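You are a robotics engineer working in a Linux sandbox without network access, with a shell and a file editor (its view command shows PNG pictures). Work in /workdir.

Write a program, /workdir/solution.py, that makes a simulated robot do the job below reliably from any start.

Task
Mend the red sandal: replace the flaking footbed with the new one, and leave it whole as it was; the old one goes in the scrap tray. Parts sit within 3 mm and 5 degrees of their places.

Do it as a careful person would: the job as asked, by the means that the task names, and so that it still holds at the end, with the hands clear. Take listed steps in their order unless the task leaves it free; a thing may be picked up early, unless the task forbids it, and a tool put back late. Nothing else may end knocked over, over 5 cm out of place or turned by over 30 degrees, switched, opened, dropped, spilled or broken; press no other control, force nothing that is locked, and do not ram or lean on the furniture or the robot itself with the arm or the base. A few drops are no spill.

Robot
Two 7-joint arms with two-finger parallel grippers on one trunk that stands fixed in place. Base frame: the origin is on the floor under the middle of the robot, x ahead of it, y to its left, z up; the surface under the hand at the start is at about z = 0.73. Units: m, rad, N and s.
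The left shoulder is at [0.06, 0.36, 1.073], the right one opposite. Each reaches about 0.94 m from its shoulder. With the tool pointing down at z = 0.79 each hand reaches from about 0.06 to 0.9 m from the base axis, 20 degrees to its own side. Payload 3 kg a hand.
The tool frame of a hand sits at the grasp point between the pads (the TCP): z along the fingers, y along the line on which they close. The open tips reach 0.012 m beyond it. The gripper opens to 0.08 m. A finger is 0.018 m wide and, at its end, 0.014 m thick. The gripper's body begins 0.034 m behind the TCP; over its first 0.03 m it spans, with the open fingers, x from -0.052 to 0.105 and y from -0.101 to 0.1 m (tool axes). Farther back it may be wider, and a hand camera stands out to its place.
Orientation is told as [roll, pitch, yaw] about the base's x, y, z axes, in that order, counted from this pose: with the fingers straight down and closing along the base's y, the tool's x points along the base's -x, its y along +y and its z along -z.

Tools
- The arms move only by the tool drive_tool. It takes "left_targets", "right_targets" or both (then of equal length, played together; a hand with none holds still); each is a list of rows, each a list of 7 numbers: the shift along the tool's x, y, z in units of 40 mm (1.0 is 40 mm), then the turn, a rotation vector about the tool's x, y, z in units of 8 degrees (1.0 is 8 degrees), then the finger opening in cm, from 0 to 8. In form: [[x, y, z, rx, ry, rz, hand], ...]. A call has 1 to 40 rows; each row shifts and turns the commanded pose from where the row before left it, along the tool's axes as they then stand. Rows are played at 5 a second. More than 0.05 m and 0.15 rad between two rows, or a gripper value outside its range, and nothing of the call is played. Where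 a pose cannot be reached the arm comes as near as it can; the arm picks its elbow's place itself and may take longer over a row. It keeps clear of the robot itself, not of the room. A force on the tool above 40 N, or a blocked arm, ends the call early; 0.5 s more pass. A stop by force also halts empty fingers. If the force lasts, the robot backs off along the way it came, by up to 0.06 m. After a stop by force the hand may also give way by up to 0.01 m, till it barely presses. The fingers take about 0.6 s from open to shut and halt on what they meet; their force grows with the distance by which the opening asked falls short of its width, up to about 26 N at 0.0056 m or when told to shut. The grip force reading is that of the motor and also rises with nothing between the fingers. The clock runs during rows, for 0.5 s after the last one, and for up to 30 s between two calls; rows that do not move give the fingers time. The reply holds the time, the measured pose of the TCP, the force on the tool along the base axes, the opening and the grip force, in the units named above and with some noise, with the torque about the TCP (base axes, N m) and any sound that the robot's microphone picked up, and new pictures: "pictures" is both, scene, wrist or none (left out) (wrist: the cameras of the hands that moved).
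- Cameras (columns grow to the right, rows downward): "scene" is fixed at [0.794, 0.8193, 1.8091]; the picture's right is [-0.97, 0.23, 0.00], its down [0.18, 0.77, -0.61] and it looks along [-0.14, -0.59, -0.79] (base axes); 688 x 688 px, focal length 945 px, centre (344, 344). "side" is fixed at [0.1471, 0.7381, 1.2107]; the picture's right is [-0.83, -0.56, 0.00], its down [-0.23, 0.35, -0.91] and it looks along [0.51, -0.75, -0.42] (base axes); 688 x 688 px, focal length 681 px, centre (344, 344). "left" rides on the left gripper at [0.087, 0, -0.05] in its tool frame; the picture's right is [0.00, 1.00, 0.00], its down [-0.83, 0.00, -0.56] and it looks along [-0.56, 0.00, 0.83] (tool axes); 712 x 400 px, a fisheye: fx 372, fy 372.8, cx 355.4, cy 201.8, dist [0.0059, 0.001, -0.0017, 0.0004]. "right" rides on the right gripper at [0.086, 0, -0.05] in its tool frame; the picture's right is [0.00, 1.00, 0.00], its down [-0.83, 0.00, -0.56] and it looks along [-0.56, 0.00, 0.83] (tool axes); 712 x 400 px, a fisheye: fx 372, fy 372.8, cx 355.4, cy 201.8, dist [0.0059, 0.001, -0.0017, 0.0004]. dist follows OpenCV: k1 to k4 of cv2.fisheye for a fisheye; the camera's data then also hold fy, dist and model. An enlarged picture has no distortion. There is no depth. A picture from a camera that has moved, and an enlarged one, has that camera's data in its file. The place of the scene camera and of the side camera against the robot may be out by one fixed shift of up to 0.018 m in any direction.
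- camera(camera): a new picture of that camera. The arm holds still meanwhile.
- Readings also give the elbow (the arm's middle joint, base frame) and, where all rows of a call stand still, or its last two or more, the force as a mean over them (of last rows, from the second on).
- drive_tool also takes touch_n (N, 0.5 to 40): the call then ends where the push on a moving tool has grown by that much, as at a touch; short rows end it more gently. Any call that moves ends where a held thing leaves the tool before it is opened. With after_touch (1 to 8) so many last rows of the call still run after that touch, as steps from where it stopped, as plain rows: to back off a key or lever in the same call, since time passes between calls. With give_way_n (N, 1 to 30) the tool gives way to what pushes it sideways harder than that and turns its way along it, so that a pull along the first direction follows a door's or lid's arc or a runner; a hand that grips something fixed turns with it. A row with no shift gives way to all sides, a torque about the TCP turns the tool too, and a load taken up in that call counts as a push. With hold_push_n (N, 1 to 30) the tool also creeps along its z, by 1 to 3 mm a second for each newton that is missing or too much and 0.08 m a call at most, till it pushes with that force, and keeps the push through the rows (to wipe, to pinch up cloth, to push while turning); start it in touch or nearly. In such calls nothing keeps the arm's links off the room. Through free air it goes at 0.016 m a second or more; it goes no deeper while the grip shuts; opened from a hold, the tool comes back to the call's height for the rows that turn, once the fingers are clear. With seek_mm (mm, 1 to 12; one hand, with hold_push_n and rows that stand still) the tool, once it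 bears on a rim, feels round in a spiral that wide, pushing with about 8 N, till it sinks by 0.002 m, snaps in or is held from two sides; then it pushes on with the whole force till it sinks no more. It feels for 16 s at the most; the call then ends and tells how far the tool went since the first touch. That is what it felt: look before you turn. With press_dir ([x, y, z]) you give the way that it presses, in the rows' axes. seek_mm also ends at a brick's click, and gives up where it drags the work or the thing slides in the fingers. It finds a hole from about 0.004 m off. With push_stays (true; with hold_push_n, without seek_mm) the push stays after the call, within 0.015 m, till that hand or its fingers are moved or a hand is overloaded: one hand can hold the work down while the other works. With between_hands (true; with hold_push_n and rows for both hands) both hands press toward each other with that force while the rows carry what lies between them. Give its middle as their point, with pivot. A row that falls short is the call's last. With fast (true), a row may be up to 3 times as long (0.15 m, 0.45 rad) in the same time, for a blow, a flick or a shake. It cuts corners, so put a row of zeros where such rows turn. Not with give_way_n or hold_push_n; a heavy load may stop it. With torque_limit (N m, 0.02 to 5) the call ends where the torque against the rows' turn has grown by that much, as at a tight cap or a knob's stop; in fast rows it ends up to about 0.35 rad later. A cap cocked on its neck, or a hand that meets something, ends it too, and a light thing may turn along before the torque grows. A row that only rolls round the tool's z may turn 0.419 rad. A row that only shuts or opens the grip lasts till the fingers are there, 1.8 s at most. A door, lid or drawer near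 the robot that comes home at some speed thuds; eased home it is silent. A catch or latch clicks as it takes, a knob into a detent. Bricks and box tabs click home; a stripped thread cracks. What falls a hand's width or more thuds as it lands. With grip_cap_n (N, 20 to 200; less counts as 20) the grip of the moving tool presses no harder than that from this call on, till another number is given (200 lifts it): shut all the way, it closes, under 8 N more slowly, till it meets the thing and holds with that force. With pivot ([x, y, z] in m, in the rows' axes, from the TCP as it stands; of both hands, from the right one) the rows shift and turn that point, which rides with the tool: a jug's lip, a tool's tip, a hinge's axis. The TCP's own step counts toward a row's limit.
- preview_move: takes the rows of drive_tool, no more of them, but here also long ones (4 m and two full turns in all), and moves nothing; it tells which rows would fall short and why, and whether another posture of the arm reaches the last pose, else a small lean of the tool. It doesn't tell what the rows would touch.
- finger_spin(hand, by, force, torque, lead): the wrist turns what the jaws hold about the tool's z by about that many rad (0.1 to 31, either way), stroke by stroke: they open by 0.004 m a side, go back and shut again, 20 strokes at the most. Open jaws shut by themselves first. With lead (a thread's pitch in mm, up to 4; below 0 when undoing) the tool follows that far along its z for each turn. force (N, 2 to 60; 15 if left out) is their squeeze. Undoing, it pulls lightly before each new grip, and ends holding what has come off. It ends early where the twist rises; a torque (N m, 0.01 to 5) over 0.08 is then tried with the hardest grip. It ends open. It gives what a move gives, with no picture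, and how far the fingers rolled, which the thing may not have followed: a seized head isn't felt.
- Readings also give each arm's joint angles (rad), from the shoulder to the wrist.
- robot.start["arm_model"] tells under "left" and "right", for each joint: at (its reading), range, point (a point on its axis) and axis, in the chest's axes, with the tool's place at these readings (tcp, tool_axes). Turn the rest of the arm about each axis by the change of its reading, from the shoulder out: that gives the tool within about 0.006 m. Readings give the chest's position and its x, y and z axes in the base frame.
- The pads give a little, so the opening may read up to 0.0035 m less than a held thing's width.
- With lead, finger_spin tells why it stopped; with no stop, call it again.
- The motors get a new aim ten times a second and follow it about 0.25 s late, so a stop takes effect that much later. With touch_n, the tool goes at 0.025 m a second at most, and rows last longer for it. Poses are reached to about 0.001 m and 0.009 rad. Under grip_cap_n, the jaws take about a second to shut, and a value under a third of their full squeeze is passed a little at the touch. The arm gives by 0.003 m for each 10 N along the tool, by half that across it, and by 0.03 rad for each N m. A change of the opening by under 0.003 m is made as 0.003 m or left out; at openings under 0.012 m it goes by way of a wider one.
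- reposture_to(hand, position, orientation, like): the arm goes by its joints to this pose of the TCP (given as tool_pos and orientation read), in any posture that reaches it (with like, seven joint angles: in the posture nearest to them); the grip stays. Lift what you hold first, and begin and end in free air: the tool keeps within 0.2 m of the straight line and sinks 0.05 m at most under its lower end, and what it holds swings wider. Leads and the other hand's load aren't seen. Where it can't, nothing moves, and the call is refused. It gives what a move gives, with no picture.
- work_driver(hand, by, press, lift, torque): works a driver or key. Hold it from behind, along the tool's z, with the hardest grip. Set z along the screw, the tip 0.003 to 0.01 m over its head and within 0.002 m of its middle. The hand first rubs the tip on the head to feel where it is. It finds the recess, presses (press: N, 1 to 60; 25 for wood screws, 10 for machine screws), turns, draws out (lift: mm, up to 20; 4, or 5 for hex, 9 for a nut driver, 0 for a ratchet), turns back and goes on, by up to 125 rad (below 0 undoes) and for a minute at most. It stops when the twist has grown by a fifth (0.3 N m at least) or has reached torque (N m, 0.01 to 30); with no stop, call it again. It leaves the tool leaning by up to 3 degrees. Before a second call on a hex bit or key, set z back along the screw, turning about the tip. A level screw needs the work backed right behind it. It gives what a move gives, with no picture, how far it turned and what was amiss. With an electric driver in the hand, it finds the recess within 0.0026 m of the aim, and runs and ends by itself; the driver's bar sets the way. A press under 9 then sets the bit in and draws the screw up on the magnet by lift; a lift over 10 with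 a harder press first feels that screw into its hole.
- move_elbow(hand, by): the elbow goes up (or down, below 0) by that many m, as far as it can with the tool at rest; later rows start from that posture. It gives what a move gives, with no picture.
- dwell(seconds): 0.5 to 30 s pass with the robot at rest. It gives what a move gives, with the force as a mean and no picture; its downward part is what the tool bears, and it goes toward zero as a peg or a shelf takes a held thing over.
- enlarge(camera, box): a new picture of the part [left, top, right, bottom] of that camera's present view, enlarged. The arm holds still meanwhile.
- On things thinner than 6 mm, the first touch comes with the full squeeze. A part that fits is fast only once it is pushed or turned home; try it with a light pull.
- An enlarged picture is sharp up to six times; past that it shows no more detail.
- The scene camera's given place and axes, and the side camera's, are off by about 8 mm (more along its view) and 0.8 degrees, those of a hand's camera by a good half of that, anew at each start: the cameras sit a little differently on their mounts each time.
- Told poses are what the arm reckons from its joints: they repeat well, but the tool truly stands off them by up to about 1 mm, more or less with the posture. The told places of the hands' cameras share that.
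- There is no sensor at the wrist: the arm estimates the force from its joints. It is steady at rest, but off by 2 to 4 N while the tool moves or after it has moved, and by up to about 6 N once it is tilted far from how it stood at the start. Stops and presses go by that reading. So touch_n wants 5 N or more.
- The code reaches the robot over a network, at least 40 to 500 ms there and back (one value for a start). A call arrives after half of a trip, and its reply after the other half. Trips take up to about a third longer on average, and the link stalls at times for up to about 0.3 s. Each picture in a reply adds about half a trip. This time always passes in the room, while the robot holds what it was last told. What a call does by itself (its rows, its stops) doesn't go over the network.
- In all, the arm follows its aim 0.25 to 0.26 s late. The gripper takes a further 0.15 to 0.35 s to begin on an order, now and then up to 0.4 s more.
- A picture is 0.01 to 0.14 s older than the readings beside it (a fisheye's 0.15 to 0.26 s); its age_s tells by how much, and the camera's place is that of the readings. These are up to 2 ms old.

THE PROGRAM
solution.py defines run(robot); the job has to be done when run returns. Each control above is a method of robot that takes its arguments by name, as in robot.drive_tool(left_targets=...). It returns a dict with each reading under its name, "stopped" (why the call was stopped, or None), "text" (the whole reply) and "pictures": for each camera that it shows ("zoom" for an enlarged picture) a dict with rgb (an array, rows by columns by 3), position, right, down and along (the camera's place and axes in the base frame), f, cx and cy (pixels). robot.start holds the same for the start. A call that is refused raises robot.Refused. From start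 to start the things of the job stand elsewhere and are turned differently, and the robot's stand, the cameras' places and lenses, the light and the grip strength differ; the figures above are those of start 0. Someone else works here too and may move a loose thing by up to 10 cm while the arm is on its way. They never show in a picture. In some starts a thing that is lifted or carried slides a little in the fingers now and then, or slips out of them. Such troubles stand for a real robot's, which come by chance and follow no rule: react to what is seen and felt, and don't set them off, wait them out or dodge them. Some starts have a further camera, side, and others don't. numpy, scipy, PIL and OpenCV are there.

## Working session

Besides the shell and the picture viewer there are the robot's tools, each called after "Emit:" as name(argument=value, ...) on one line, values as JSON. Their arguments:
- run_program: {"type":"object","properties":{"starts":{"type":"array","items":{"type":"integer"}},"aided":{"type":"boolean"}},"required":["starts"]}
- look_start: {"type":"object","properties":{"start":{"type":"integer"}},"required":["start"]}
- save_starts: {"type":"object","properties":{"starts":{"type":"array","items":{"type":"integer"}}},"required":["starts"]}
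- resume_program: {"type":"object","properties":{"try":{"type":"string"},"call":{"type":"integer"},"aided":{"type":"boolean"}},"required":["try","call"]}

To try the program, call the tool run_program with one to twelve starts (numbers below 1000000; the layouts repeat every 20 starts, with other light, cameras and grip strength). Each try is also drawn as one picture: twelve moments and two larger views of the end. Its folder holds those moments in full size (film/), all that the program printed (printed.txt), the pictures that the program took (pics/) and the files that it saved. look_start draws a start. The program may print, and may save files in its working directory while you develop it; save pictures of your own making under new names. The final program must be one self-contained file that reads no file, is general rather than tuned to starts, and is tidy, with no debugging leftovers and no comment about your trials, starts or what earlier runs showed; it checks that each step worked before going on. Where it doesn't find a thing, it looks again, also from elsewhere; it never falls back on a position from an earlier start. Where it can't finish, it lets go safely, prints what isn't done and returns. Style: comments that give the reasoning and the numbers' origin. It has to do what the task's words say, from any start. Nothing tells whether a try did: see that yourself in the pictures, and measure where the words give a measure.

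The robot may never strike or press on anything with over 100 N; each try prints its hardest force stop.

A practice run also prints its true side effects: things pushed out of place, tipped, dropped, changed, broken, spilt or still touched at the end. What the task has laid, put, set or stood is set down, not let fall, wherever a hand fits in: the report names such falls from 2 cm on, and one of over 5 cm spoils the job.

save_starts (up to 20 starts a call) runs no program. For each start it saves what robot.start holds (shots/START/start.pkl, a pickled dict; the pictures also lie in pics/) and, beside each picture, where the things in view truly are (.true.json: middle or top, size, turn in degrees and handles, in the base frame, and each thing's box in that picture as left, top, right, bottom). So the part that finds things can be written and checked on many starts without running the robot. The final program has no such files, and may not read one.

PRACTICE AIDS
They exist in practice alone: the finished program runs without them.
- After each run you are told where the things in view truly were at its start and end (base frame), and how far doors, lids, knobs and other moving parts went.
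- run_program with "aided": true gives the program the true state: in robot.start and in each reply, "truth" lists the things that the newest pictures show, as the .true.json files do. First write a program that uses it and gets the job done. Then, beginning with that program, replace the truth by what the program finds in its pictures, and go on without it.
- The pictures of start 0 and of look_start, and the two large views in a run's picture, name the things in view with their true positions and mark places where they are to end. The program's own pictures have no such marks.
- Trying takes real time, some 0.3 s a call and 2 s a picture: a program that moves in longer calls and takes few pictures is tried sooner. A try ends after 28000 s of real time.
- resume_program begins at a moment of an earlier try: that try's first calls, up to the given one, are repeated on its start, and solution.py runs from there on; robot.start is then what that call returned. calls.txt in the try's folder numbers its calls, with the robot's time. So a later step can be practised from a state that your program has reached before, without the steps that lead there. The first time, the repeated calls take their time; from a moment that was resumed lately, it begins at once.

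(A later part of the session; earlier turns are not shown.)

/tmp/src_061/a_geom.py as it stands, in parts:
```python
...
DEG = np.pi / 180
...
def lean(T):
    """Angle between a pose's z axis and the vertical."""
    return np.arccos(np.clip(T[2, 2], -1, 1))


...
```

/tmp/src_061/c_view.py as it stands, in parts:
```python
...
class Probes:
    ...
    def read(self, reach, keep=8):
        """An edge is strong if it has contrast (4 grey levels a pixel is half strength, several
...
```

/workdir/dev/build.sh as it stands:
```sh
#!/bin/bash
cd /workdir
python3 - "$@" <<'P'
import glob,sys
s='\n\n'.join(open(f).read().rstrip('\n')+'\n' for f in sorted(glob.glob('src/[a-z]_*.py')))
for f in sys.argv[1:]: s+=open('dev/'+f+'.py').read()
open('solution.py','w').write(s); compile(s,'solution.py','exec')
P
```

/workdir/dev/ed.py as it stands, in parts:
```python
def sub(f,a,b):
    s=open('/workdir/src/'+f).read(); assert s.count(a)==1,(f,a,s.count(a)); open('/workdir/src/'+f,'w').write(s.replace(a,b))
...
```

Emit:
run_program(starts=[3,5,4,8,11,333], aided=true)

```text
start 3: the program ran to its end; ended at 1600 s after 822 calls; force stops 0; side effects: none; picture: runs/067_start3/film.png
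truly, at the start (base frame, m): red sandal sole middle [0.671, 0.091, 0.747], turned -90.0 degrees; new footbed middle [0.672, 0.34, 0.748], turned 0.0 degrees; heel pad middle [0.671, 0.182, 0.757], turned -90.0 degrees; toe strap middle [0.671, 0.037, 0.775], turned -90.0 degrees; ankle strap middle [0.671, 0.169, 0.786], turned -90.0 degrees; brass cap middle [0.613, 0.036, 0.763], turned -90.0 degrees; brass cap middle [0.729, 0.037, 0.763], turned -90.0 degrees; brass cap middle [0.622, 0.151, 0.763], turned -90.0 degrees; brass cap middle [0.72, 0.152, 0.763], turned -90.0 degrees; flaking footbed middle [0.671, 0.092, 0.751], turned -90.0 degrees; scrap tray top [0.665, -0.249, 0.734], turned -79.0 degrees; scrap tray middle [0.665, -0.249, 0.745], turned -79.0 degrees
truly, at the end (base frame, m): red sandal sole middle [0.669, 0.091, 0.747], turned -89.0 degrees; new footbed middle [0.669, 0.092, 0.751], turned -89.0 degrees; heel pad middle [0.666, 0.181, 0.757], turned 35.0 degrees; toe strap middle [0.671, 0.036, 0.775], turned 91.0 degrees; ankle strap middle [0.667, 0.169, 0.786], turned -88.0 degrees; brass cap middle [0.613, 0.035, 0.763], turned -88.0 degrees; brass cap middle [0.729, 0.037, 0.763], turned -89.0 degrees; brass cap middle [0.619, 0.15, 0.763], turned -89.0 degrees; brass cap middle [0.717, 0.152, 0.763], turned -89.0 degrees; flaking footbed middle [0.665, -0.249, 0.736], turned 11.0 degrees; scrap tray top [0.665, -0.249, 0.734], turned -79.0 degrees; scrap tray middle [0.665, -0.249, 0.745], turned -79.0 degrees
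Setback: the fingers missed the heel pad.
Setback: no grip on the heel pad serves.
Setback: the left hand was stopped (stopped in row 9 (left hand): the held thing left the tool; the commanded pose is now the measured one).
Setback: induced slip.
Done.

start 5: the program ran to its end; ended at 792 s after 535 calls; force stops 0; side effects: none; picture: runs/067_start5/film.png
truly, at the start (base frame, m): red sandal sole middle [0.688, -0.039, 0.747], turned -55.0 degrees; new footbed middle [0.822, 0.29, 0.748], turned 0.0 degrees; heel pad middle [0.636, 0.035, 0.757], turned -55.0 degrees; toe strap middle [0.719, -0.084, 0.775], turned -55.0 degrees; ankle strap middle [0.643, 0.025, 0.786], turned -55.0 degrees; brass cap middle [0.671, -0.117, 0.763], turned -55.0 degrees; brass cap middle [0.767, -0.051, 0.763], turned -55.0 degrees; brass cap middle [0.613, -0.017, 0.763], turned -55.0 degrees; brass cap middle [0.694, 0.039, 0.763], turned -55.0 degrees; flaking footbed middle [0.688, -0.039, 0.751], turned -55.0 degrees; scrap tray top [0.813, -0.316, 0.734], turned -97.0 degrees; scrap tray middle [0.813, -0.316, 0.745], turned -97.0 degrees
truly, at the end (base frame, m): red sandal sole middle [0.686, -0.039, 0.747], turned -54.0 degrees; new footbed middle [0.685, -0.039, 0.751], turned -54.0 degrees; heel pad middle [0.632, 0.033, 0.757], turned -54.0 degrees; toe strap middle [0.719, -0.083, 0.775], turned -55.0 degrees; ankle strap middle [0.64, 0.023, 0.786], turned -53.0 degrees; brass cap middle [0.672, -0.118, 0.763], turned -53.0 degrees; brass cap middle [0.765, -0.05, 0.763], turned -55.0 degrees; brass cap middle [0.611, -0.02, 0.763], turned -54.0 degrees; brass cap middle [0.69, 0.038, 0.763], turned -54.0 degrees; flaking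 footbed middle [0.812, -0.314, 0.736], turned -7.0 degrees; scrap tray top [0.813, -0.316, 0.734], turned -97.0 degrees; scrap tray middle [0.813, -0.316, 0.745], turned -97.0 degrees
Setback: induced slip.
Done.

start 4: the program ran to its end; ended at 933 s after 591 calls; force stops 1, the hardest at 40 N; side effects: none; picture: runs/067_start4/film.png
truly, at the start (base frame, m): red sandal sole middle [0.548, -0.086, 0.747], turned -63.0 degrees; new footbed middle [0.622, 0.24, 0.748], turned 0.0 degrees; heel pad middle [0.507, -0.006, 0.757], turned -63.0 degrees; toe strap middle [0.573, -0.135, 0.775], turned -63.0 degrees; ankle strap middle [0.513, -0.016, 0.786], turned -63.0 degrees; brass cap middle [0.521, -0.161, 0.763], turned -63.0 degrees; brass cap middle [0.625, -0.108, 0.763], turned -63.0 degrees; brass cap middle [0.477, -0.054, 0.763], turned -63.0 degrees; brass cap middle [0.564, -0.01, 0.763], turned -63.0 degrees; flaking footbed middle [0.548, -0.086, 0.751], turned -63.0 degrees; scrap tray top [0.673, -0.357, 0.734], turned -87.0 degrees; leaflet middle [0.87, 0.044, 0.863], turned -89.0 degrees; scrap tray middle [0.673, -0.357, 0.745], turned -87.0 degrees
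truly, at the end (base frame, m): red sandal sole middle [0.547, -0.085, 0.747], turned -63.0 degrees; new footbed middle [0.546, -0.084, 0.751], turned -63.0 degrees; heel pad middle [0.504, -0.004, 0.757], turned -60.0 degrees; toe strap middle [0.572, -0.134, 0.775], turned 117.0 degrees; ankle strap middle [0.51, -0.016, 0.786], turned -62.0 degrees; brass cap middle [0.52, -0.16, 0.763], turned -63.0 degrees; brass cap middle [0.623, -0.106, 0.763], turned -64.0 degrees; brass cap middle [0.475, -0.054, 0.763], turned -63.0 degrees; brass cap middle [0.562, -0.009, 0.763], turned -62.0 degrees; flaking footbed middle [0.672, -0.358, 0.736], turned 3.0 degrees; scrap tray top [0.673, -0.357, 0.734], turned -87.0 degrees; scrap tray middle [0.673, -0.357, 0.745], turned -87.0 degrees
Setback: induced slip.
Setback: induced slip.
Done.

start 8: the program ran to its end; ended at 1031 s after 598 calls; force stops 1, the hardest at 40 N; side effects: none; picture: runs/067_start8/film.png
truly, at the start (base frame, m): red sandal sole middle [0.443, 0.11, 0.747], turned -47.0 degrees; new footbed middle [0.622, 0.34, 0.748], turned 0.0 degrees; heel pad middle [0.381, 0.175, 0.757], turned -47.0 degrees; toe strap middle [0.481, 0.07, 0.775], turned -47.0 degrees; ankle strap middle [0.39, 0.167, 0.786], turned -47.0 degrees; brass cap middle [0.439, 0.03, 0.763], turned -47.0 degrees; brass cap middle [0.523, 0.11, 0.763], turned -47.0 degrees; brass cap middle [0.366, 0.12, 0.763], turned -47.0 degrees; brass cap middle [0.438, 0.187, 0.763], turned -47.0 degrees; flaking footbed middle [0.443, 0.11, 0.751], turned -47.0 degrees; scrap tray top [0.535, -0.226, 0.734], turned -73.0 degrees; scrap tray middle [0.535, -0.226, 0.745], turned -73.0 degrees
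truly, at the end (base frame, m): red sandal sole middle [0.442, 0.108, 0.747], turned -46.0 degrees; new footbed middle [0.442, 0.108, 0.751], turned -46.0 degrees; heel pad middle [0.379, 0.172, 0.757], turned -46.0 degrees; toe strap middle [0.48, 0.069, 0.775], turned -47.0 degrees; ankle strap middle [0.388, 0.164, 0.786], turned -46.0 degrees; brass cap middle [0.438, 0.029, 0.763], turned -46.0 degrees; brass cap middle [0.522, 0.109, 0.763], turned -46.0 degrees; brass cap middle [0.365, 0.118, 0.763], turned -45.0 degrees; brass cap middle [0.436, 0.186, 0.763], turned -46.0 degrees; flaking footbed middle [0.535, -0.226, 0.736], turned 17.0 degrees; scrap tray top [0.535, -0.226, 0.734], turned -73.0 degrees; scrap tray middle [0.535, -0.226, 0.745], turned -73.0 degrees; leaflet middle [0.889, 0.199, 0.863], turned -93.0 degrees
Setback: induced slip.
Setback: induced slip.
Done.

start 11: the program ran to its end; ended at 1100 s after 628 calls; force stops 0; side effects: none; picture: runs/067_start11/film.png
truly, at the start (base frame, m): red sandal sole middle [0.474, -0.029, 0.747], turned -140.0 degrees; new footbed middle [0.622, 0.29, 0.748], turned 0.0 degrees; heel pad middle [0.543, 0.029, 0.757], turned -140.0 degrees; toe strap middle [0.432, -0.064, 0.775], turned -140.0 degrees; ankle strap middle [0.534, 0.022, 0.786], turned -140.0 degrees; brass cap middle [0.395, -0.019, 0.763], turned -140.0 degrees; brass cap middle [0.469, -0.108, 0.763], turned -140.0 degrees; brass cap middle [0.489, 0.048, 0.763], turned -140.0 degrees; brass cap middle [0.552, -0.027, 0.763], turned -140.0 degrees; flaking footbed middle [0.474, -0.028, 0.751], turned -140.0 degrees; scrap tray top [0.58, -0.314, 0.734], turned -89.0 degrees; scrap tray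 middle [0.58, -0.314, 0.745], turned -89.0 degrees; leaflet middle [0.874, 0.085, 0.863], turned -93.0 degrees
truly, at the end (base frame, m): red sandal sole middle [0.472, -0.028, 0.747], turned -139.0 degrees; new footbed middle [0.472, -0.027, 0.751], turned -138.0 degrees; heel pad middle [0.539, 0.033, 0.757], turned -146.0 degrees; toe strap middle [0.431, -0.063, 0.775], turned -139.0 degrees; ankle strap middle [0.53, 0.025, 0.786], turned -138.0 degrees; brass cap middle [0.393, -0.02, 0.763], turned -139.0 degrees; brass cap middle [0.469, -0.107, 0.763], turned -139.0 degrees; brass cap middle [0.485, 0.049, 0.763], turned -139.0 degrees; brass cap middle [0.55, -0.025, 0.763], turned -137.0 degrees; flaking footbed middle [0.579, -0.314, 0.736], turned 1.0 degrees; scrap tray top [0.58, -0.314, 0.734], turned -89.0 degrees; scrap tray middle [0.58, -0.314, 0.745], turned -89.0 degrees; leaflet middle [0.874, 0.085, 0.863], turned -93.0 degrees
Setback: induced slip.
Setback: induced slip.
Setback: no grip on the new footbed serves.
Done.

start 333: the program ran to its end; ended at 966 s after 589 calls; force stops 0; side effects: none; picture: runs/067_start333/film.png
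truly, at the start (base frame, m): red sandal sole middle [0.667, 0.031, 0.747], turned -61.0 degrees; new footbed middle [0.722, 0.29, 0.748], turned 0.0 degrees; heel pad middle [0.623, 0.109, 0.757], turned -61.0 degrees; toe strap middle [0.693, -0.017, 0.775], turned -61.0 degrees; ankle strap middle [0.629, 0.099, 0.786], turned -61.0 degrees; brass cap middle [0.642, -0.046, 0.763], turned -61.0 degrees; brass cap middle [0.744, 0.011, 0.763], turned -61.0 degrees; brass cap middle [0.594, 0.059, 0.763], turned -61.0 degrees; brass cap middle [0.68, 0.107, 0.763], turned -61.0 degrees; flaking footbed middle [0.666, 0.031, 0.751], turned -61.0 degrees; scrap tray top [0.644, -0.256, 0.734], turned -99.0 degrees; scrap tray middle [0.644, -0.256, 0.745], turned -99.0 degrees
truly, at the end (base frame, m): red sandal sole middle [0.667, 0.03, 0.747], turned -60.0 degrees; new footbed middle [0.666, 0.031, 0.751], turned -60.0 degrees; heel pad middle [0.621, 0.108, 0.757], turned -58.0 degrees; toe strap middle [0.695, -0.017, 0.775], turned -61.0 degrees; ankle strap middle [0.627, 0.097, 0.786], turned -60.0 degrees; brass cap middle [0.644, -0.046, 0.763], turned -59.0 degrees; brass cap middle [0.744, 0.012, 0.763], turned -61.0 degrees; brass cap middle [0.594, 0.058, 0.763], turned -59.0 degrees; brass cap middle [0.679, 0.107, 0.763], turned -59.0 degrees; flaking footbed middle [0.643, -0.254, 0.736], turned -9.0 degrees; scrap tray top [0.644, -0.256, 0.734], turned -99.0 degrees; scrap tray middle [0.644, -0.256, 0.745], turned -99.0 degrees
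Setback: induced slip.
Setback: no grip on the old footbed serves.
Setback: induced slip.
Done.
```

```bash
cd /workdir; sed -n '/def detect/,/# ----- gripping/p' src/f_job.py; sed -n '/def scrap/,/def rooms/p' src/f_job.py; grep -n "def tipping" -A8 src/a_geom.py; grep -n "def heading" -A5 src/a_geom.py; grep -n "def toppled" -A10 src/a_geom.py; for k in 3 4 8; do grep -E "FAULT|   now|FOUND|regrip by|!!|stop" runs/067_start$k/spy.txt | cut -c1-200; echo; done
```

```text
    def detect(self, thing, views, rests, heights, reach=np.inf):
        """Search pictures for a thing in one of the resting poses, at any yaw, at about one of the
        heights over the table and within reach of where it was. Returns the best pose and its support."""
        scene, mesh = self.scene, thing.mesh
        loose = self.home is not None and thing in scene.parts
        others = scene.shapes(thing) if loose else []
        twins = [part.centre for part in scene.parts if loose and part is not thing]
        pitch = np.clip(mesh.radius / 8, 4 * MM, 15 * MM)
        stride = max(10 * DEG, pitch / mesh.radius)
        grid = np.mgrid[0.2:1.0:pitch, -0.7:0.7:pitch].reshape(2, -1).T
        if reach < np.inf:
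            grid = grid[np.linalg.norm(grid - thing.centre[:2], axis=1) < reach + pitch]
        if thing in scene.caps:
            grid = grid[cKDTree(np.array(twins)[:, :2]).query(grid)[0] > 10 * MM]
        known = [thing.pose, scene.sandal.pose @ thing.seat] if loose else []
        guesses = [(0.0, T) for T in known if distance(T, thing.pose) < reach]
        for height in heights:
            places = level(grid, scene.height + height)
            if thing.round:
                # It makes much the same spot however it lies, which spares the search elsewhere.
                spots = [pose[:3, 3] for _, pose in candidates(mesh, views, np.eye(4), np.zeros(1), places, 4)]
                places = places[cKDTree(spots).query(places)[0] < 12 * MM]
            for rest in rests:
                yaws = np.arange(0, 2 * np.pi / (thing.symmetry if abs(rest[2, 2]) > 0.99 else 1), stride)
                guesses += candidates(mesh, views, rest, yaws, places, 3 if len(rests) < 5 else 1)
        spreads = [np.array([pitch / 2, pitch / 2, 3 * MM, 0.1 * DEG, 0.1 * DEG, 0.4 * stride]),
                   np.array([pitch / 2, pitch / 2, 6 * MM, 6 * DEG, 6 * DEG, 0.4 * stride])][:1 + loose]
        fits = [(thing.pose, 0.0, -np.inf)]
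        for score, guess in guesses:
            pose, support = fit_tightest(mesh, guess, views, spreads, shift(*apply(guess, mesh.centre)), others)
            # A footbed also fits the other one and the sole, a cap any of its three twins.
            if not loose or (roofed(apply(pose, mesh.skin[:100]), others).mean() < 0.5
                             and np.linalg.norm(twins - apply(pose, mesh.centre), axis=1).min() > 8 * MM):
                fits.append((pose, support, score))
        pose, support, _ = max(fits, key=lambda f: f[1] + 0.2 * f[2] / len(views))
        if thing.pose is not None and lean(pose) < 45 * DEG:
            # Of the turns that look alike, it keeps the one nearest to what it had.
            pose = min((pose @ turn(z=2 * np.pi * k / thing.symmetry) for k in range(thing.symmetry)),
                       key=lambda T: abs(wrap(heading(T) - heading(thing.pose))))
        return pose, support

    def track(self, thing, views):
        """Correct a thing's pose by new views; a seated part goes with the whole sandal. The
        tray shows hardly more than its rim, which does not tell its height."""
        scene = self.scene
        thing = scene.sandal if thing in scene.seated else thing
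        pose, spread = thing.pose, FLAT * [1, 1, 1, 1, 1, not thing.round]
        if thing is scene.tray:
            pose, spread = shift(*pose[:2, 3], scene.height) @ turn(z=heading(pose)), FLAT * [1, 1, 0, 0, 0, 1]
        pose, support = fit(thing.mesh, pose, views, spread, others=scene.shapes(thing))
        thing.lost = support < SEEN
        if thing.lost:
            raise Setback(f'{thing.name} is not where it was')
        scene.put(thing, pose)

    def get_bearings(self, sandal):
        """Find the things, learn how the cameras sit, and map the table."""
        scene = self.scene
        views = self.survey()
        for hand in self.hands:
            own = [view for view in views if view.camera is hand.camera]
            hand.camera.learn_tint(own)
            calibrate(own)
        for thing, height in ((sandal, 0), (scene.tray, 0), (scene.new, 16 * MM)):
            pose, support = self.detect(thing, views, [np.eye(4)], [height])
            if support < SEEN:
                raise Setback(f'{thing.name} is not to be seen')
            scene.put(thing, pose)
        scene.map_table(views)
        # Seen from opposite sides, an error in a camera's axes cannot pass for a shift.
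        close = [view for hand in self.hands for view in self.look_around(hand, sandal)]
        if len(close) < 4:
            raise Setback('the sandal cannot be seen from enough sides')
        pose = calibrate(close, sandal.mesh, sandal.pose)
        if any(fit(sandal.mesh, pose, [view], FLAT / 5)[1] < SEEN for view in close):
            raise Setback('the pictures do not agree on the sandal')
        scene.height = pose[2, 3]
        scene.put(sandal, shift(*pose[:3, 3]) @ turn(z=heading(pose)))
        self.track(scene.tray, views)
        self.track(scene.new, views)
        self.home, scene.stand = sandal.pose, scene.new.pose

    # ----- gripping
    def scrap(self, part):
        """Lay the old footbed in the tray."""
        tray = self.scene.tray
        if self.scene.is_scrapped():
            return
        hand, target = self.pick(part, self.tray_places(part))
        place = inv(tray.pose) @ target
        self.hover(hand, tray, place)
        views = self.put_down(hand, tray.pose @ place)
        part.pose = tray.pose @ raised(place, -9 * MM)
        self.track(part, views)
        self.track(tray, views)
        if not self.scene.is_scrapped():
            raise Setback(f'{part.name} does not lie in the tray')

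    def thread(self, hand, goal):
        """Lower the held part over its posts. One that stops 3 mm short has caught on a tip; then
        it feels around, by the 1.3 mm that a tip is tapered, unless the fingers have lost it."""
        hand.creep(goal)
        for offset in circle(0, 0, 1.3 * MM, 4):
            if (hand.pose - goal)[2, 3] > 3 * MM and hand.gap > hand.grip.width / 2:
                aim = shift(*offset) @ goal
                hand.move(raised(aim, (hand.pose - goal)[2, 3] + 4 * MM), stride=2 * MM)
                hand.creep(aim)
        if distance(hand.pose, goal) > 4 * MM:
            raise Setback(f'{hand.load.name} does not go down on its seat')

    def put_on(self, part):
        """Lower a part onto its posts, or the pad into its hole. A cap is pressed the last
        2.5 mm, till it clicks; that takes 6 to 10 N."""
        scene, sandal = self.scene, self.scene.sandal
        if part in scene.seated:
            return
        turns = sorted(wrap(np.arange(part.symmetry) * 2 * np.pi / part.symmetry), key=abs) if part.round else [0]
        hand, target = self.pick(part, [sandal.pose @ part.seat @ turn(z=a) for a in turns])
        place = inv(sandal.pose) @ target
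        self.hover(hand, sandal, place)
        hand.sounds = ''
        self.thread(hand, raised(sandal.pose @ place @ inv(hand.hold), 2.5 * MM * (part in scene.caps)))
        if part in scene.caps:
            force = hand.press(20, 12 * MM, until='snap')
            # The arm has given by 0.3 mm for each newton, and would jump when the fingers open.
            hand.move(raised(hand.pose, max(force, 0) * 0.3 * MM))
            if 'snap' not in hand.sounds:
                raise Setback(f'{part.name} did not click')
        views = self.let_go(hand)
        scene.set_seated(part, True)
        self.track(part, views)
        spread = np.array([1 * MM, 1 * MM, 1.5 * MM, 1.5 * DEG, 1.5 * DEG, 1 * DEG * (not part.round)])
        part.pose, support = fit(part.mesh, part.pose, views, spread, others=scene.shapes(part))
        good = support > SEEN and scene.sits_right(part)
        scene.put(sandal, sandal.pose)
        if not good:
            raise Setback(f'{part.name} does not seem to sit right')

    # ----- sliding the sandal

    def rooms(self, stations):
72:def tipping(T):
73-    """How far a pose is tipped about its y axis."""
74-    return np.arctan2(-T[2, 0], T[2, 2])
75-
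76-
77-def station(T):
78-    """x, y and yaw of something that stands on the table."""
79-    return np.array([*T[:2, 3], heading(T)])
80-
67:def heading(T):
68-    """The yaw, taken from the y axis, which stays level when a part topples."""
69-    return np.arctan2(-T[0, 1], T[1, 1])
70-
71-
72-def tipping(T):
193:    def toppled(self, pitch, yaw=0.0):
194-        """The pose in which it rests on z = 0 with its centre over the origin, tipped by an
195-        angle about its y axis, or about a level axis that is turned from that one by a yaw."""
196-        T = turn(z=yaw) @ turn(y=pitch) @ turn(z=-yaw)
197-        return shift(*-apply(T, self.centre)[:2], -apply(T, self.vertices)[:, 2].min()) @ T
198-
199-    def _sample_edges(self, spacing, creases):
200-        ends = np.sort(self.faces[:, [[0, 1], [1, 2], [2, 0]]].reshape(-1, 2), axis=1)
201-        order = np.lexsort(ends.T)
202-        twin = np.flatnonzero((ends[order[1:]] == ends[order[:-1]]).all(1))
203-        ends, sides = ends[order[twin]], np.c_[order[twin], order[twin + 1]] // 3
[297 528s]   !! put_on the fingers missed the heel pad
[327 578s]   FOUND the heel pad [0.295 0.023 0.73 ] err [0.2 0.2 0.7] yaw -7/0 tilt 0/0
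[327 578s]   !! put_on no grip on the heel pad serves
[351 635s]   FOUND the heel pad [0.295 0.023 0.73 ] err [0.4 0.2 0.7] yaw -7/0 tilt 0/0
[357 658s]   regrip by left [   0.   40. -157.] -> [ 0. 40. -0.] [0.415 0.255 0.742]
[367 677s]     ['stopped in row 9 (left hand): the held thing left the tool; the commanded pose is now the measured one']
[367 680s]   !! regrip the left hand was stopped (stopped in row 9 (left hand): the held thing left the tool; the commanded pose is now the measured one)
[367 680s]   !! make_way the left hand was stopped (stopped in row 9 (left hand): the held thing left the tool; the commanded pose is now the measured one)
[367 680s]   !! recover the left hand was stopped (stopped in row 9 (left hand): the held thing left the tool; the commanded pose is now the measured one)
[385 707s]   FOUND the heel pad [0.301 0.032 0.745] err [0.5 0.  0.7] yaw 61/-44 tilt 180/180
[391 731s]   regrip by left [   0.   20. -119.] -> [ 0. 20. -0.] [0.415 0.255 0.757]
[435 814s]   FOUND the heel pad [0.416 0.255 0.745] err [-0.5  0.6  0.7] yaw 174/79 tilt 180/180
[436 814s]   regrip by left [  -0.  -25. -186.] -> [ 0. 62. -0.] [0.422 0.345 0.768]
[497 956s]   FOUND the heel pad [0.423 0.345 0.748] err [0.6 0.3 0. ] yaw -180/-90 tilt 89/90
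[503 972s]   regrip by right [ -2. -25.   1.] -> [ -0.  45. -90.] [0.46  0.343 0.745]
[547 1058s]   FOUND the heel pad [0.459 0.344 0.73 ] err [-0.3  0.3  0.7] yaw 72/-169 tilt 0/0
[577 1126s] FAULT ('put_on', 'toe', 'fly', 0.5, 1) [ 0.471 -0.075  0.772]
[581 1132s]    now [([0.4, -0.113, 0.747], -3.0, 83)]
[581 1132s]   !! put_on induced slip
[601 1182s]   FOUND the toe strap [ 0.42  -0.115  0.745] err [-0.3 -0.4  0.2] yaw 177/-3 tilt 84/83
[605 1205s]   regrip by left [  0. -24.  -3.] -> [   0.   45. -180.] [ 0.365 -0.15   0.746]
[644 1298s]   FOUND the toe strap [ 0.362 -0.151  0.73 ] err [-0.5 -0.6 -0.3] yaw 2/-179 tilt 0/0

[144 221s]     ['heard: pop', 'stopped in row 2 (right hand): the force on the tool passed its limit at 40 N (the readings are from after the stop); the commanded pose is now the measured one']
[216 330s] FAULT ('set_aside', 'toe', 'tip', 1.0, 1, 62) [ 0.353 -0.149  0.792]
[219 333s]    now [([0.351, -0.15, 0.747], -1.0, 83)]
[219 333s]   !! set_aside induced slip
[235 369s]   FOUND the toe strap [ 0.37  -0.151  0.745] err [-1.1 -0.9  0.4] yaw 179/-1 tilt 84/83
[240 393s]   regrip by left [ -0. -24.  -1.] -> [-0. 45. -0.] [ 0.375 -0.15   0.746]
[283 476s]   FOUND the toe strap [ 0.375 -0.151  0.73 ] err [-1.6 -1.6 -0. ] yaw -180/1 tilt 0/0
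[326 555s] FAULT ('scrap', 'old', 'fly', 0.5, 1) [ 0.576 -0.16   0.775]
[330 560s]    now [([0.555, -0.113, 0.743], 1.0, 9)]
[330 560s]   !! scrap induced slip
[350 590s]   FOUND the old footbed [ 0.554 -0.115  0.74 ] err [-1.1 -2.  -0.2] yaw 1/1 tilt 9/9

[180 298s]     ['heard: pop', 'stopped in row 2 (left hand): the force on the tool passed its limit at 40 N (the readings are from after the stop); the commanded pose is now the measured one']
[255 422s] FAULT ('scrap', 'old', 'drop', 0.3, 1) [ 0.512 -0.059  0.776]
[259 426s]    now [([0.511, -0.059, 0.766], 5.0, 3)]
[259 426s]   !! scrap induced slip
[280 461s]   FOUND the old footbed [ 0.511 -0.059  0.764] err [-0.   0.3  0.8] yaw 5/5 tilt 1/3
[355 589s] FAULT ('put_on', 'toe', 'tip', 0.1, 1, -62) [0.433 0.177 0.789]
[358 592s]    now [([0.43, 0.177, 0.747], -1.0, 83)]
[358 592s]   !! put_on induced slip
[381 647s]   FOUND the toe strap [0.41  0.177 0.745] err [0.4 0.1 0.6] yaw -1/-1 tilt 84/83
[384 668s]   regrip by right [  0. -24. 179.] -> [  0.  45. 180.] [0.365 0.21  0.746]
[424 758s]   FOUND the toe strap [0.354 0.213 0.731] err [ 0.9 -0.2  0.2] yaw 5/5 tilt 0/0
[438 792s]     ["stopped in row 4 (left hand): the force on the tool changed by as much as was asked; the commanded pose now lies on the row's line, as far along as the tool got"]
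[438 793s]   creep left stopped at [0.558 0.01  0.805] [  1.  20. -90.] off [ 0.7  0.3 10.2] F -1.1
[440 795s]     ["stopped in row 3 (left hand): the force on the tool changed by as much as was asked; the commanded pose now lies on the row's line, as far along as the tool got"]
[440 796s]   creep left stopped at [0.558 0.01  0.804] [  0.  20. -91.] off [-0.6  0.1  9.2] F -0.9
[442 798s]     ["stopped in row 3 (left hand): the force on the tool changed by as much as was asked; the commanded pose now lies on the row's line, as far along as the tool got"]
[442 799s]   creep left stopped at [0.558 0.011 0.805] [  1.  20. -90.] off [ 0.8 -0.2  9.8] F -1.5
[462 830s]     ["stopped in row 8 (left hand): the force on the tool changed by as much as was asked; the commanded pose now lies on the row's line, as far along as the tool got"]
[462 833s]   creep left stopped at [0.419 0.012 0.819] [-1. -1. -0.] off [-0.9 -0.3  1.3] F 1.3
```

```bash
cd /workdir; python3 - <<'P'
exec(open('dev/ed.py').read())
sub('f_job.py',"if thing.pose is not None and lean(pose) < 45 * DEG:","if thing.pose is not None and (lean(pose) < 45 * DEG or not thing.round):")
P
sed -n '/def hold_down/,/def pick/p' src/f_job.py; sed -n '/^\[13[0-9] /,/^\[150 /p' runs/067_start4/spy.txt | cut -c1-220 | head -30; grep -l "passed its limit" runs/06[1-7]_*/spy.txt 2>/dev/null
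```

```text
    def hold_down(self, holder, cap):
        """Bear on the toe strap with shut fingertips, leaning away from the hand at the cap. The
        nearer to the cap, the less the sandal levers; this leaves 12 mm between the hands. The
        lever is still over 2 to 1, so it takes 11 N to keep the sandal flat against a pull of 5 N."""
        across = (6 if cap.seat[0, 3] > 0 else -8) * MM
        tilt = (35 + 6 * (self.attempt % 2)) * DEG
        spot = (self.scene.toe.pose @ shift(0, holder.side * across, 41 * MM)
                @ pointing(-holder.side * 90 * DEG, tilt) @ shift(-9 * MM, 0, -FINGERTIP))
        holder.opening = 0
        self.travel(holder, spot @ BACK)
        holder.move(spot @ shift(z=-15 * MM))
        holder.move(raised(spot, 2 * MM), stride=4 * MM)
        if holder.press(11, 12 * MM) < 7:
            raise Setback('the sandal cannot be held down')

    def pop_off(self, hand):
        """Pull a cap in steps of 0.6 mm (2 N) till it pops, or by 6 mm if it is loose already. A pop
        may be another cap's, so this one is off only if the hand feels no pull at 10 mm either."""
        low, idle, hand.sounds = hand.pose, hand.bearing, ''
        for _ in range(10):
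            if hand.drive([raised(hand.pose, 0.6 * MM)]) or 'pop' in hand.sounds:
                break
        if idle - hand.bearing < 8:
            hand.creep(raised(low, 10 * MM))
        if idle - hand.bearing > 6:
            hand.creep(low)
            self.scene.set_seated(hand.load, True)
            raise Stuck(f'{hand.load.name} holds fast')

    def pry(self, cap):
        """Lever a front cap loose with its strap, if it holds with more than the 15 N at which it
        slides in the fingers. Held low by one leg, and tipped by 8 degrees over the rear edge of
        its tabs, the strap lifts the caps by the 2.5 mm of their click."""
        toe, side = self.scene.toe, np.sign(cap.seat[1, 3])
        leg = grips((0, 38 * side, 20), 36.5, (-90 * side,), (25, 18), (9,))
        hand, grip, _ = self.choose(toe, [toe.pose], leg, [self.left if side > 0 else self.right])
        self.take_hold(hand, toe, grip)
        hand.press(3, 3 * MM)
        edge = toe.pose @ shift(-15 * MM)
        hand.follow([edge @ turn(y=-(8 - abs(k)) * DEG) @ inv(edge) @ hand.pose for k in range(-7, 9)])
        self.track(toe, self.let_go(hand))

    def pick(self, part, targets, grips=None, avoid=NOTHING):
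[138 216s]   press right F 13.1 [0.5542 0.0093 0.8095]
[138 216s] pop_off [ left
[144 221s]     ['heard: pop', 'stopped in row 2 (right hand): the force on the tool passed its limit at 40 N (the readings are from after the stop); the commanded pose is now the measured one']
[145 224s]   creep left  at [0.438 0.054 0.783] [ -0. -18. -90.] off [-0.3  0.1 -0.7] F -2.7
[145 224s]   pop_off left rear heard: pop h0 14 0.0:0/14 0.0:3/14 0.7:6/14 0.8:6/14 1.4:6/14 2.7:2/8S 9.3:3/1
[150 231s]     reposture right 0.276 [0.13, -0.354, 1.3921] 
runs/063_start10/spy.txt
runs/064_start7/spy.txt
runs/067_start4/spy.txt
runs/067_start8/spy.txt
```

```bash
cd /workdir; dev/build.sh; awk 'length>120' solution.py | wc -l; wc solution.py; python3 -m pyflakes solution.py 2>/dev/null | head; grep -n -i -E "truth|open\(|start [0-9]|trial|debug|todo" solution.py | head; head -50 solution.py; rm -rf /tmp/src_068; cp -r src /tmp/src_068; cp solution.py /tmp/cand_068.py
```

```text
0
 1877 12675 97883 solution.py
"""Mend the red sandal: change its footbed and throw the old one in the scrap tray.

The sandal is a stack on the four posts of its sole: the footbed, with the heel pad plugged
through it, then the toe strap and the ankle strap, and four caps that snap on. The stack is
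taken down onto the table and built up again on the new footbed. For the work the sandal is
slid round so that each hand has one side of it, and afterwards it is slid back.

Only the hands' cameras are used, since they come close and move with the tool. Each thing has a
mesh: colours tell roughly where it is, and fitting its edges to the pictures tells that to about
half a millimetre, on the table as well as in the fingers. Each step checks its outcome by finger
gap, force, sound or picture and raises a Setback if it is amiss; the thing is then sought again,
stood up if need be, and the step is repeated.
"""
from contextlib import suppress
from itertools import islice

import cv2
import numpy as np
from scipy.ndimage import gaussian_filter1d
from scipy.spatial import Delaunay, cKDTree
from scipy.spatial.transform import Rotation

MM = 1e-3
DEG = np.pi / 180
UP = np.array([0.0, 0.0, 1.0])
TABLE_HEIGHT = 0.73


# ---------------------------------------------------------------------------------------------
# Poses: 4 x 4 matrices, metres
# ---------------------------------------------------------------------------------------------

def shift(x=0.0, y=0.0, z=0.0):
    T = np.eye(4)
    T[:3, 3] = x, y, z
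    return T


def turn(x=0.0, y=0.0, z=0.0):
    """Turn by a rotation vector."""
    T = np.eye(4)
    T[:3, :3] = Rotation.from_rotvec([x, y, z]).as_matrix()
    return T


def step(d):
    """Three shifts and a rotation vector as a pose."""
    return shift(*d[:3]) @ turn(*d[3:6])
```

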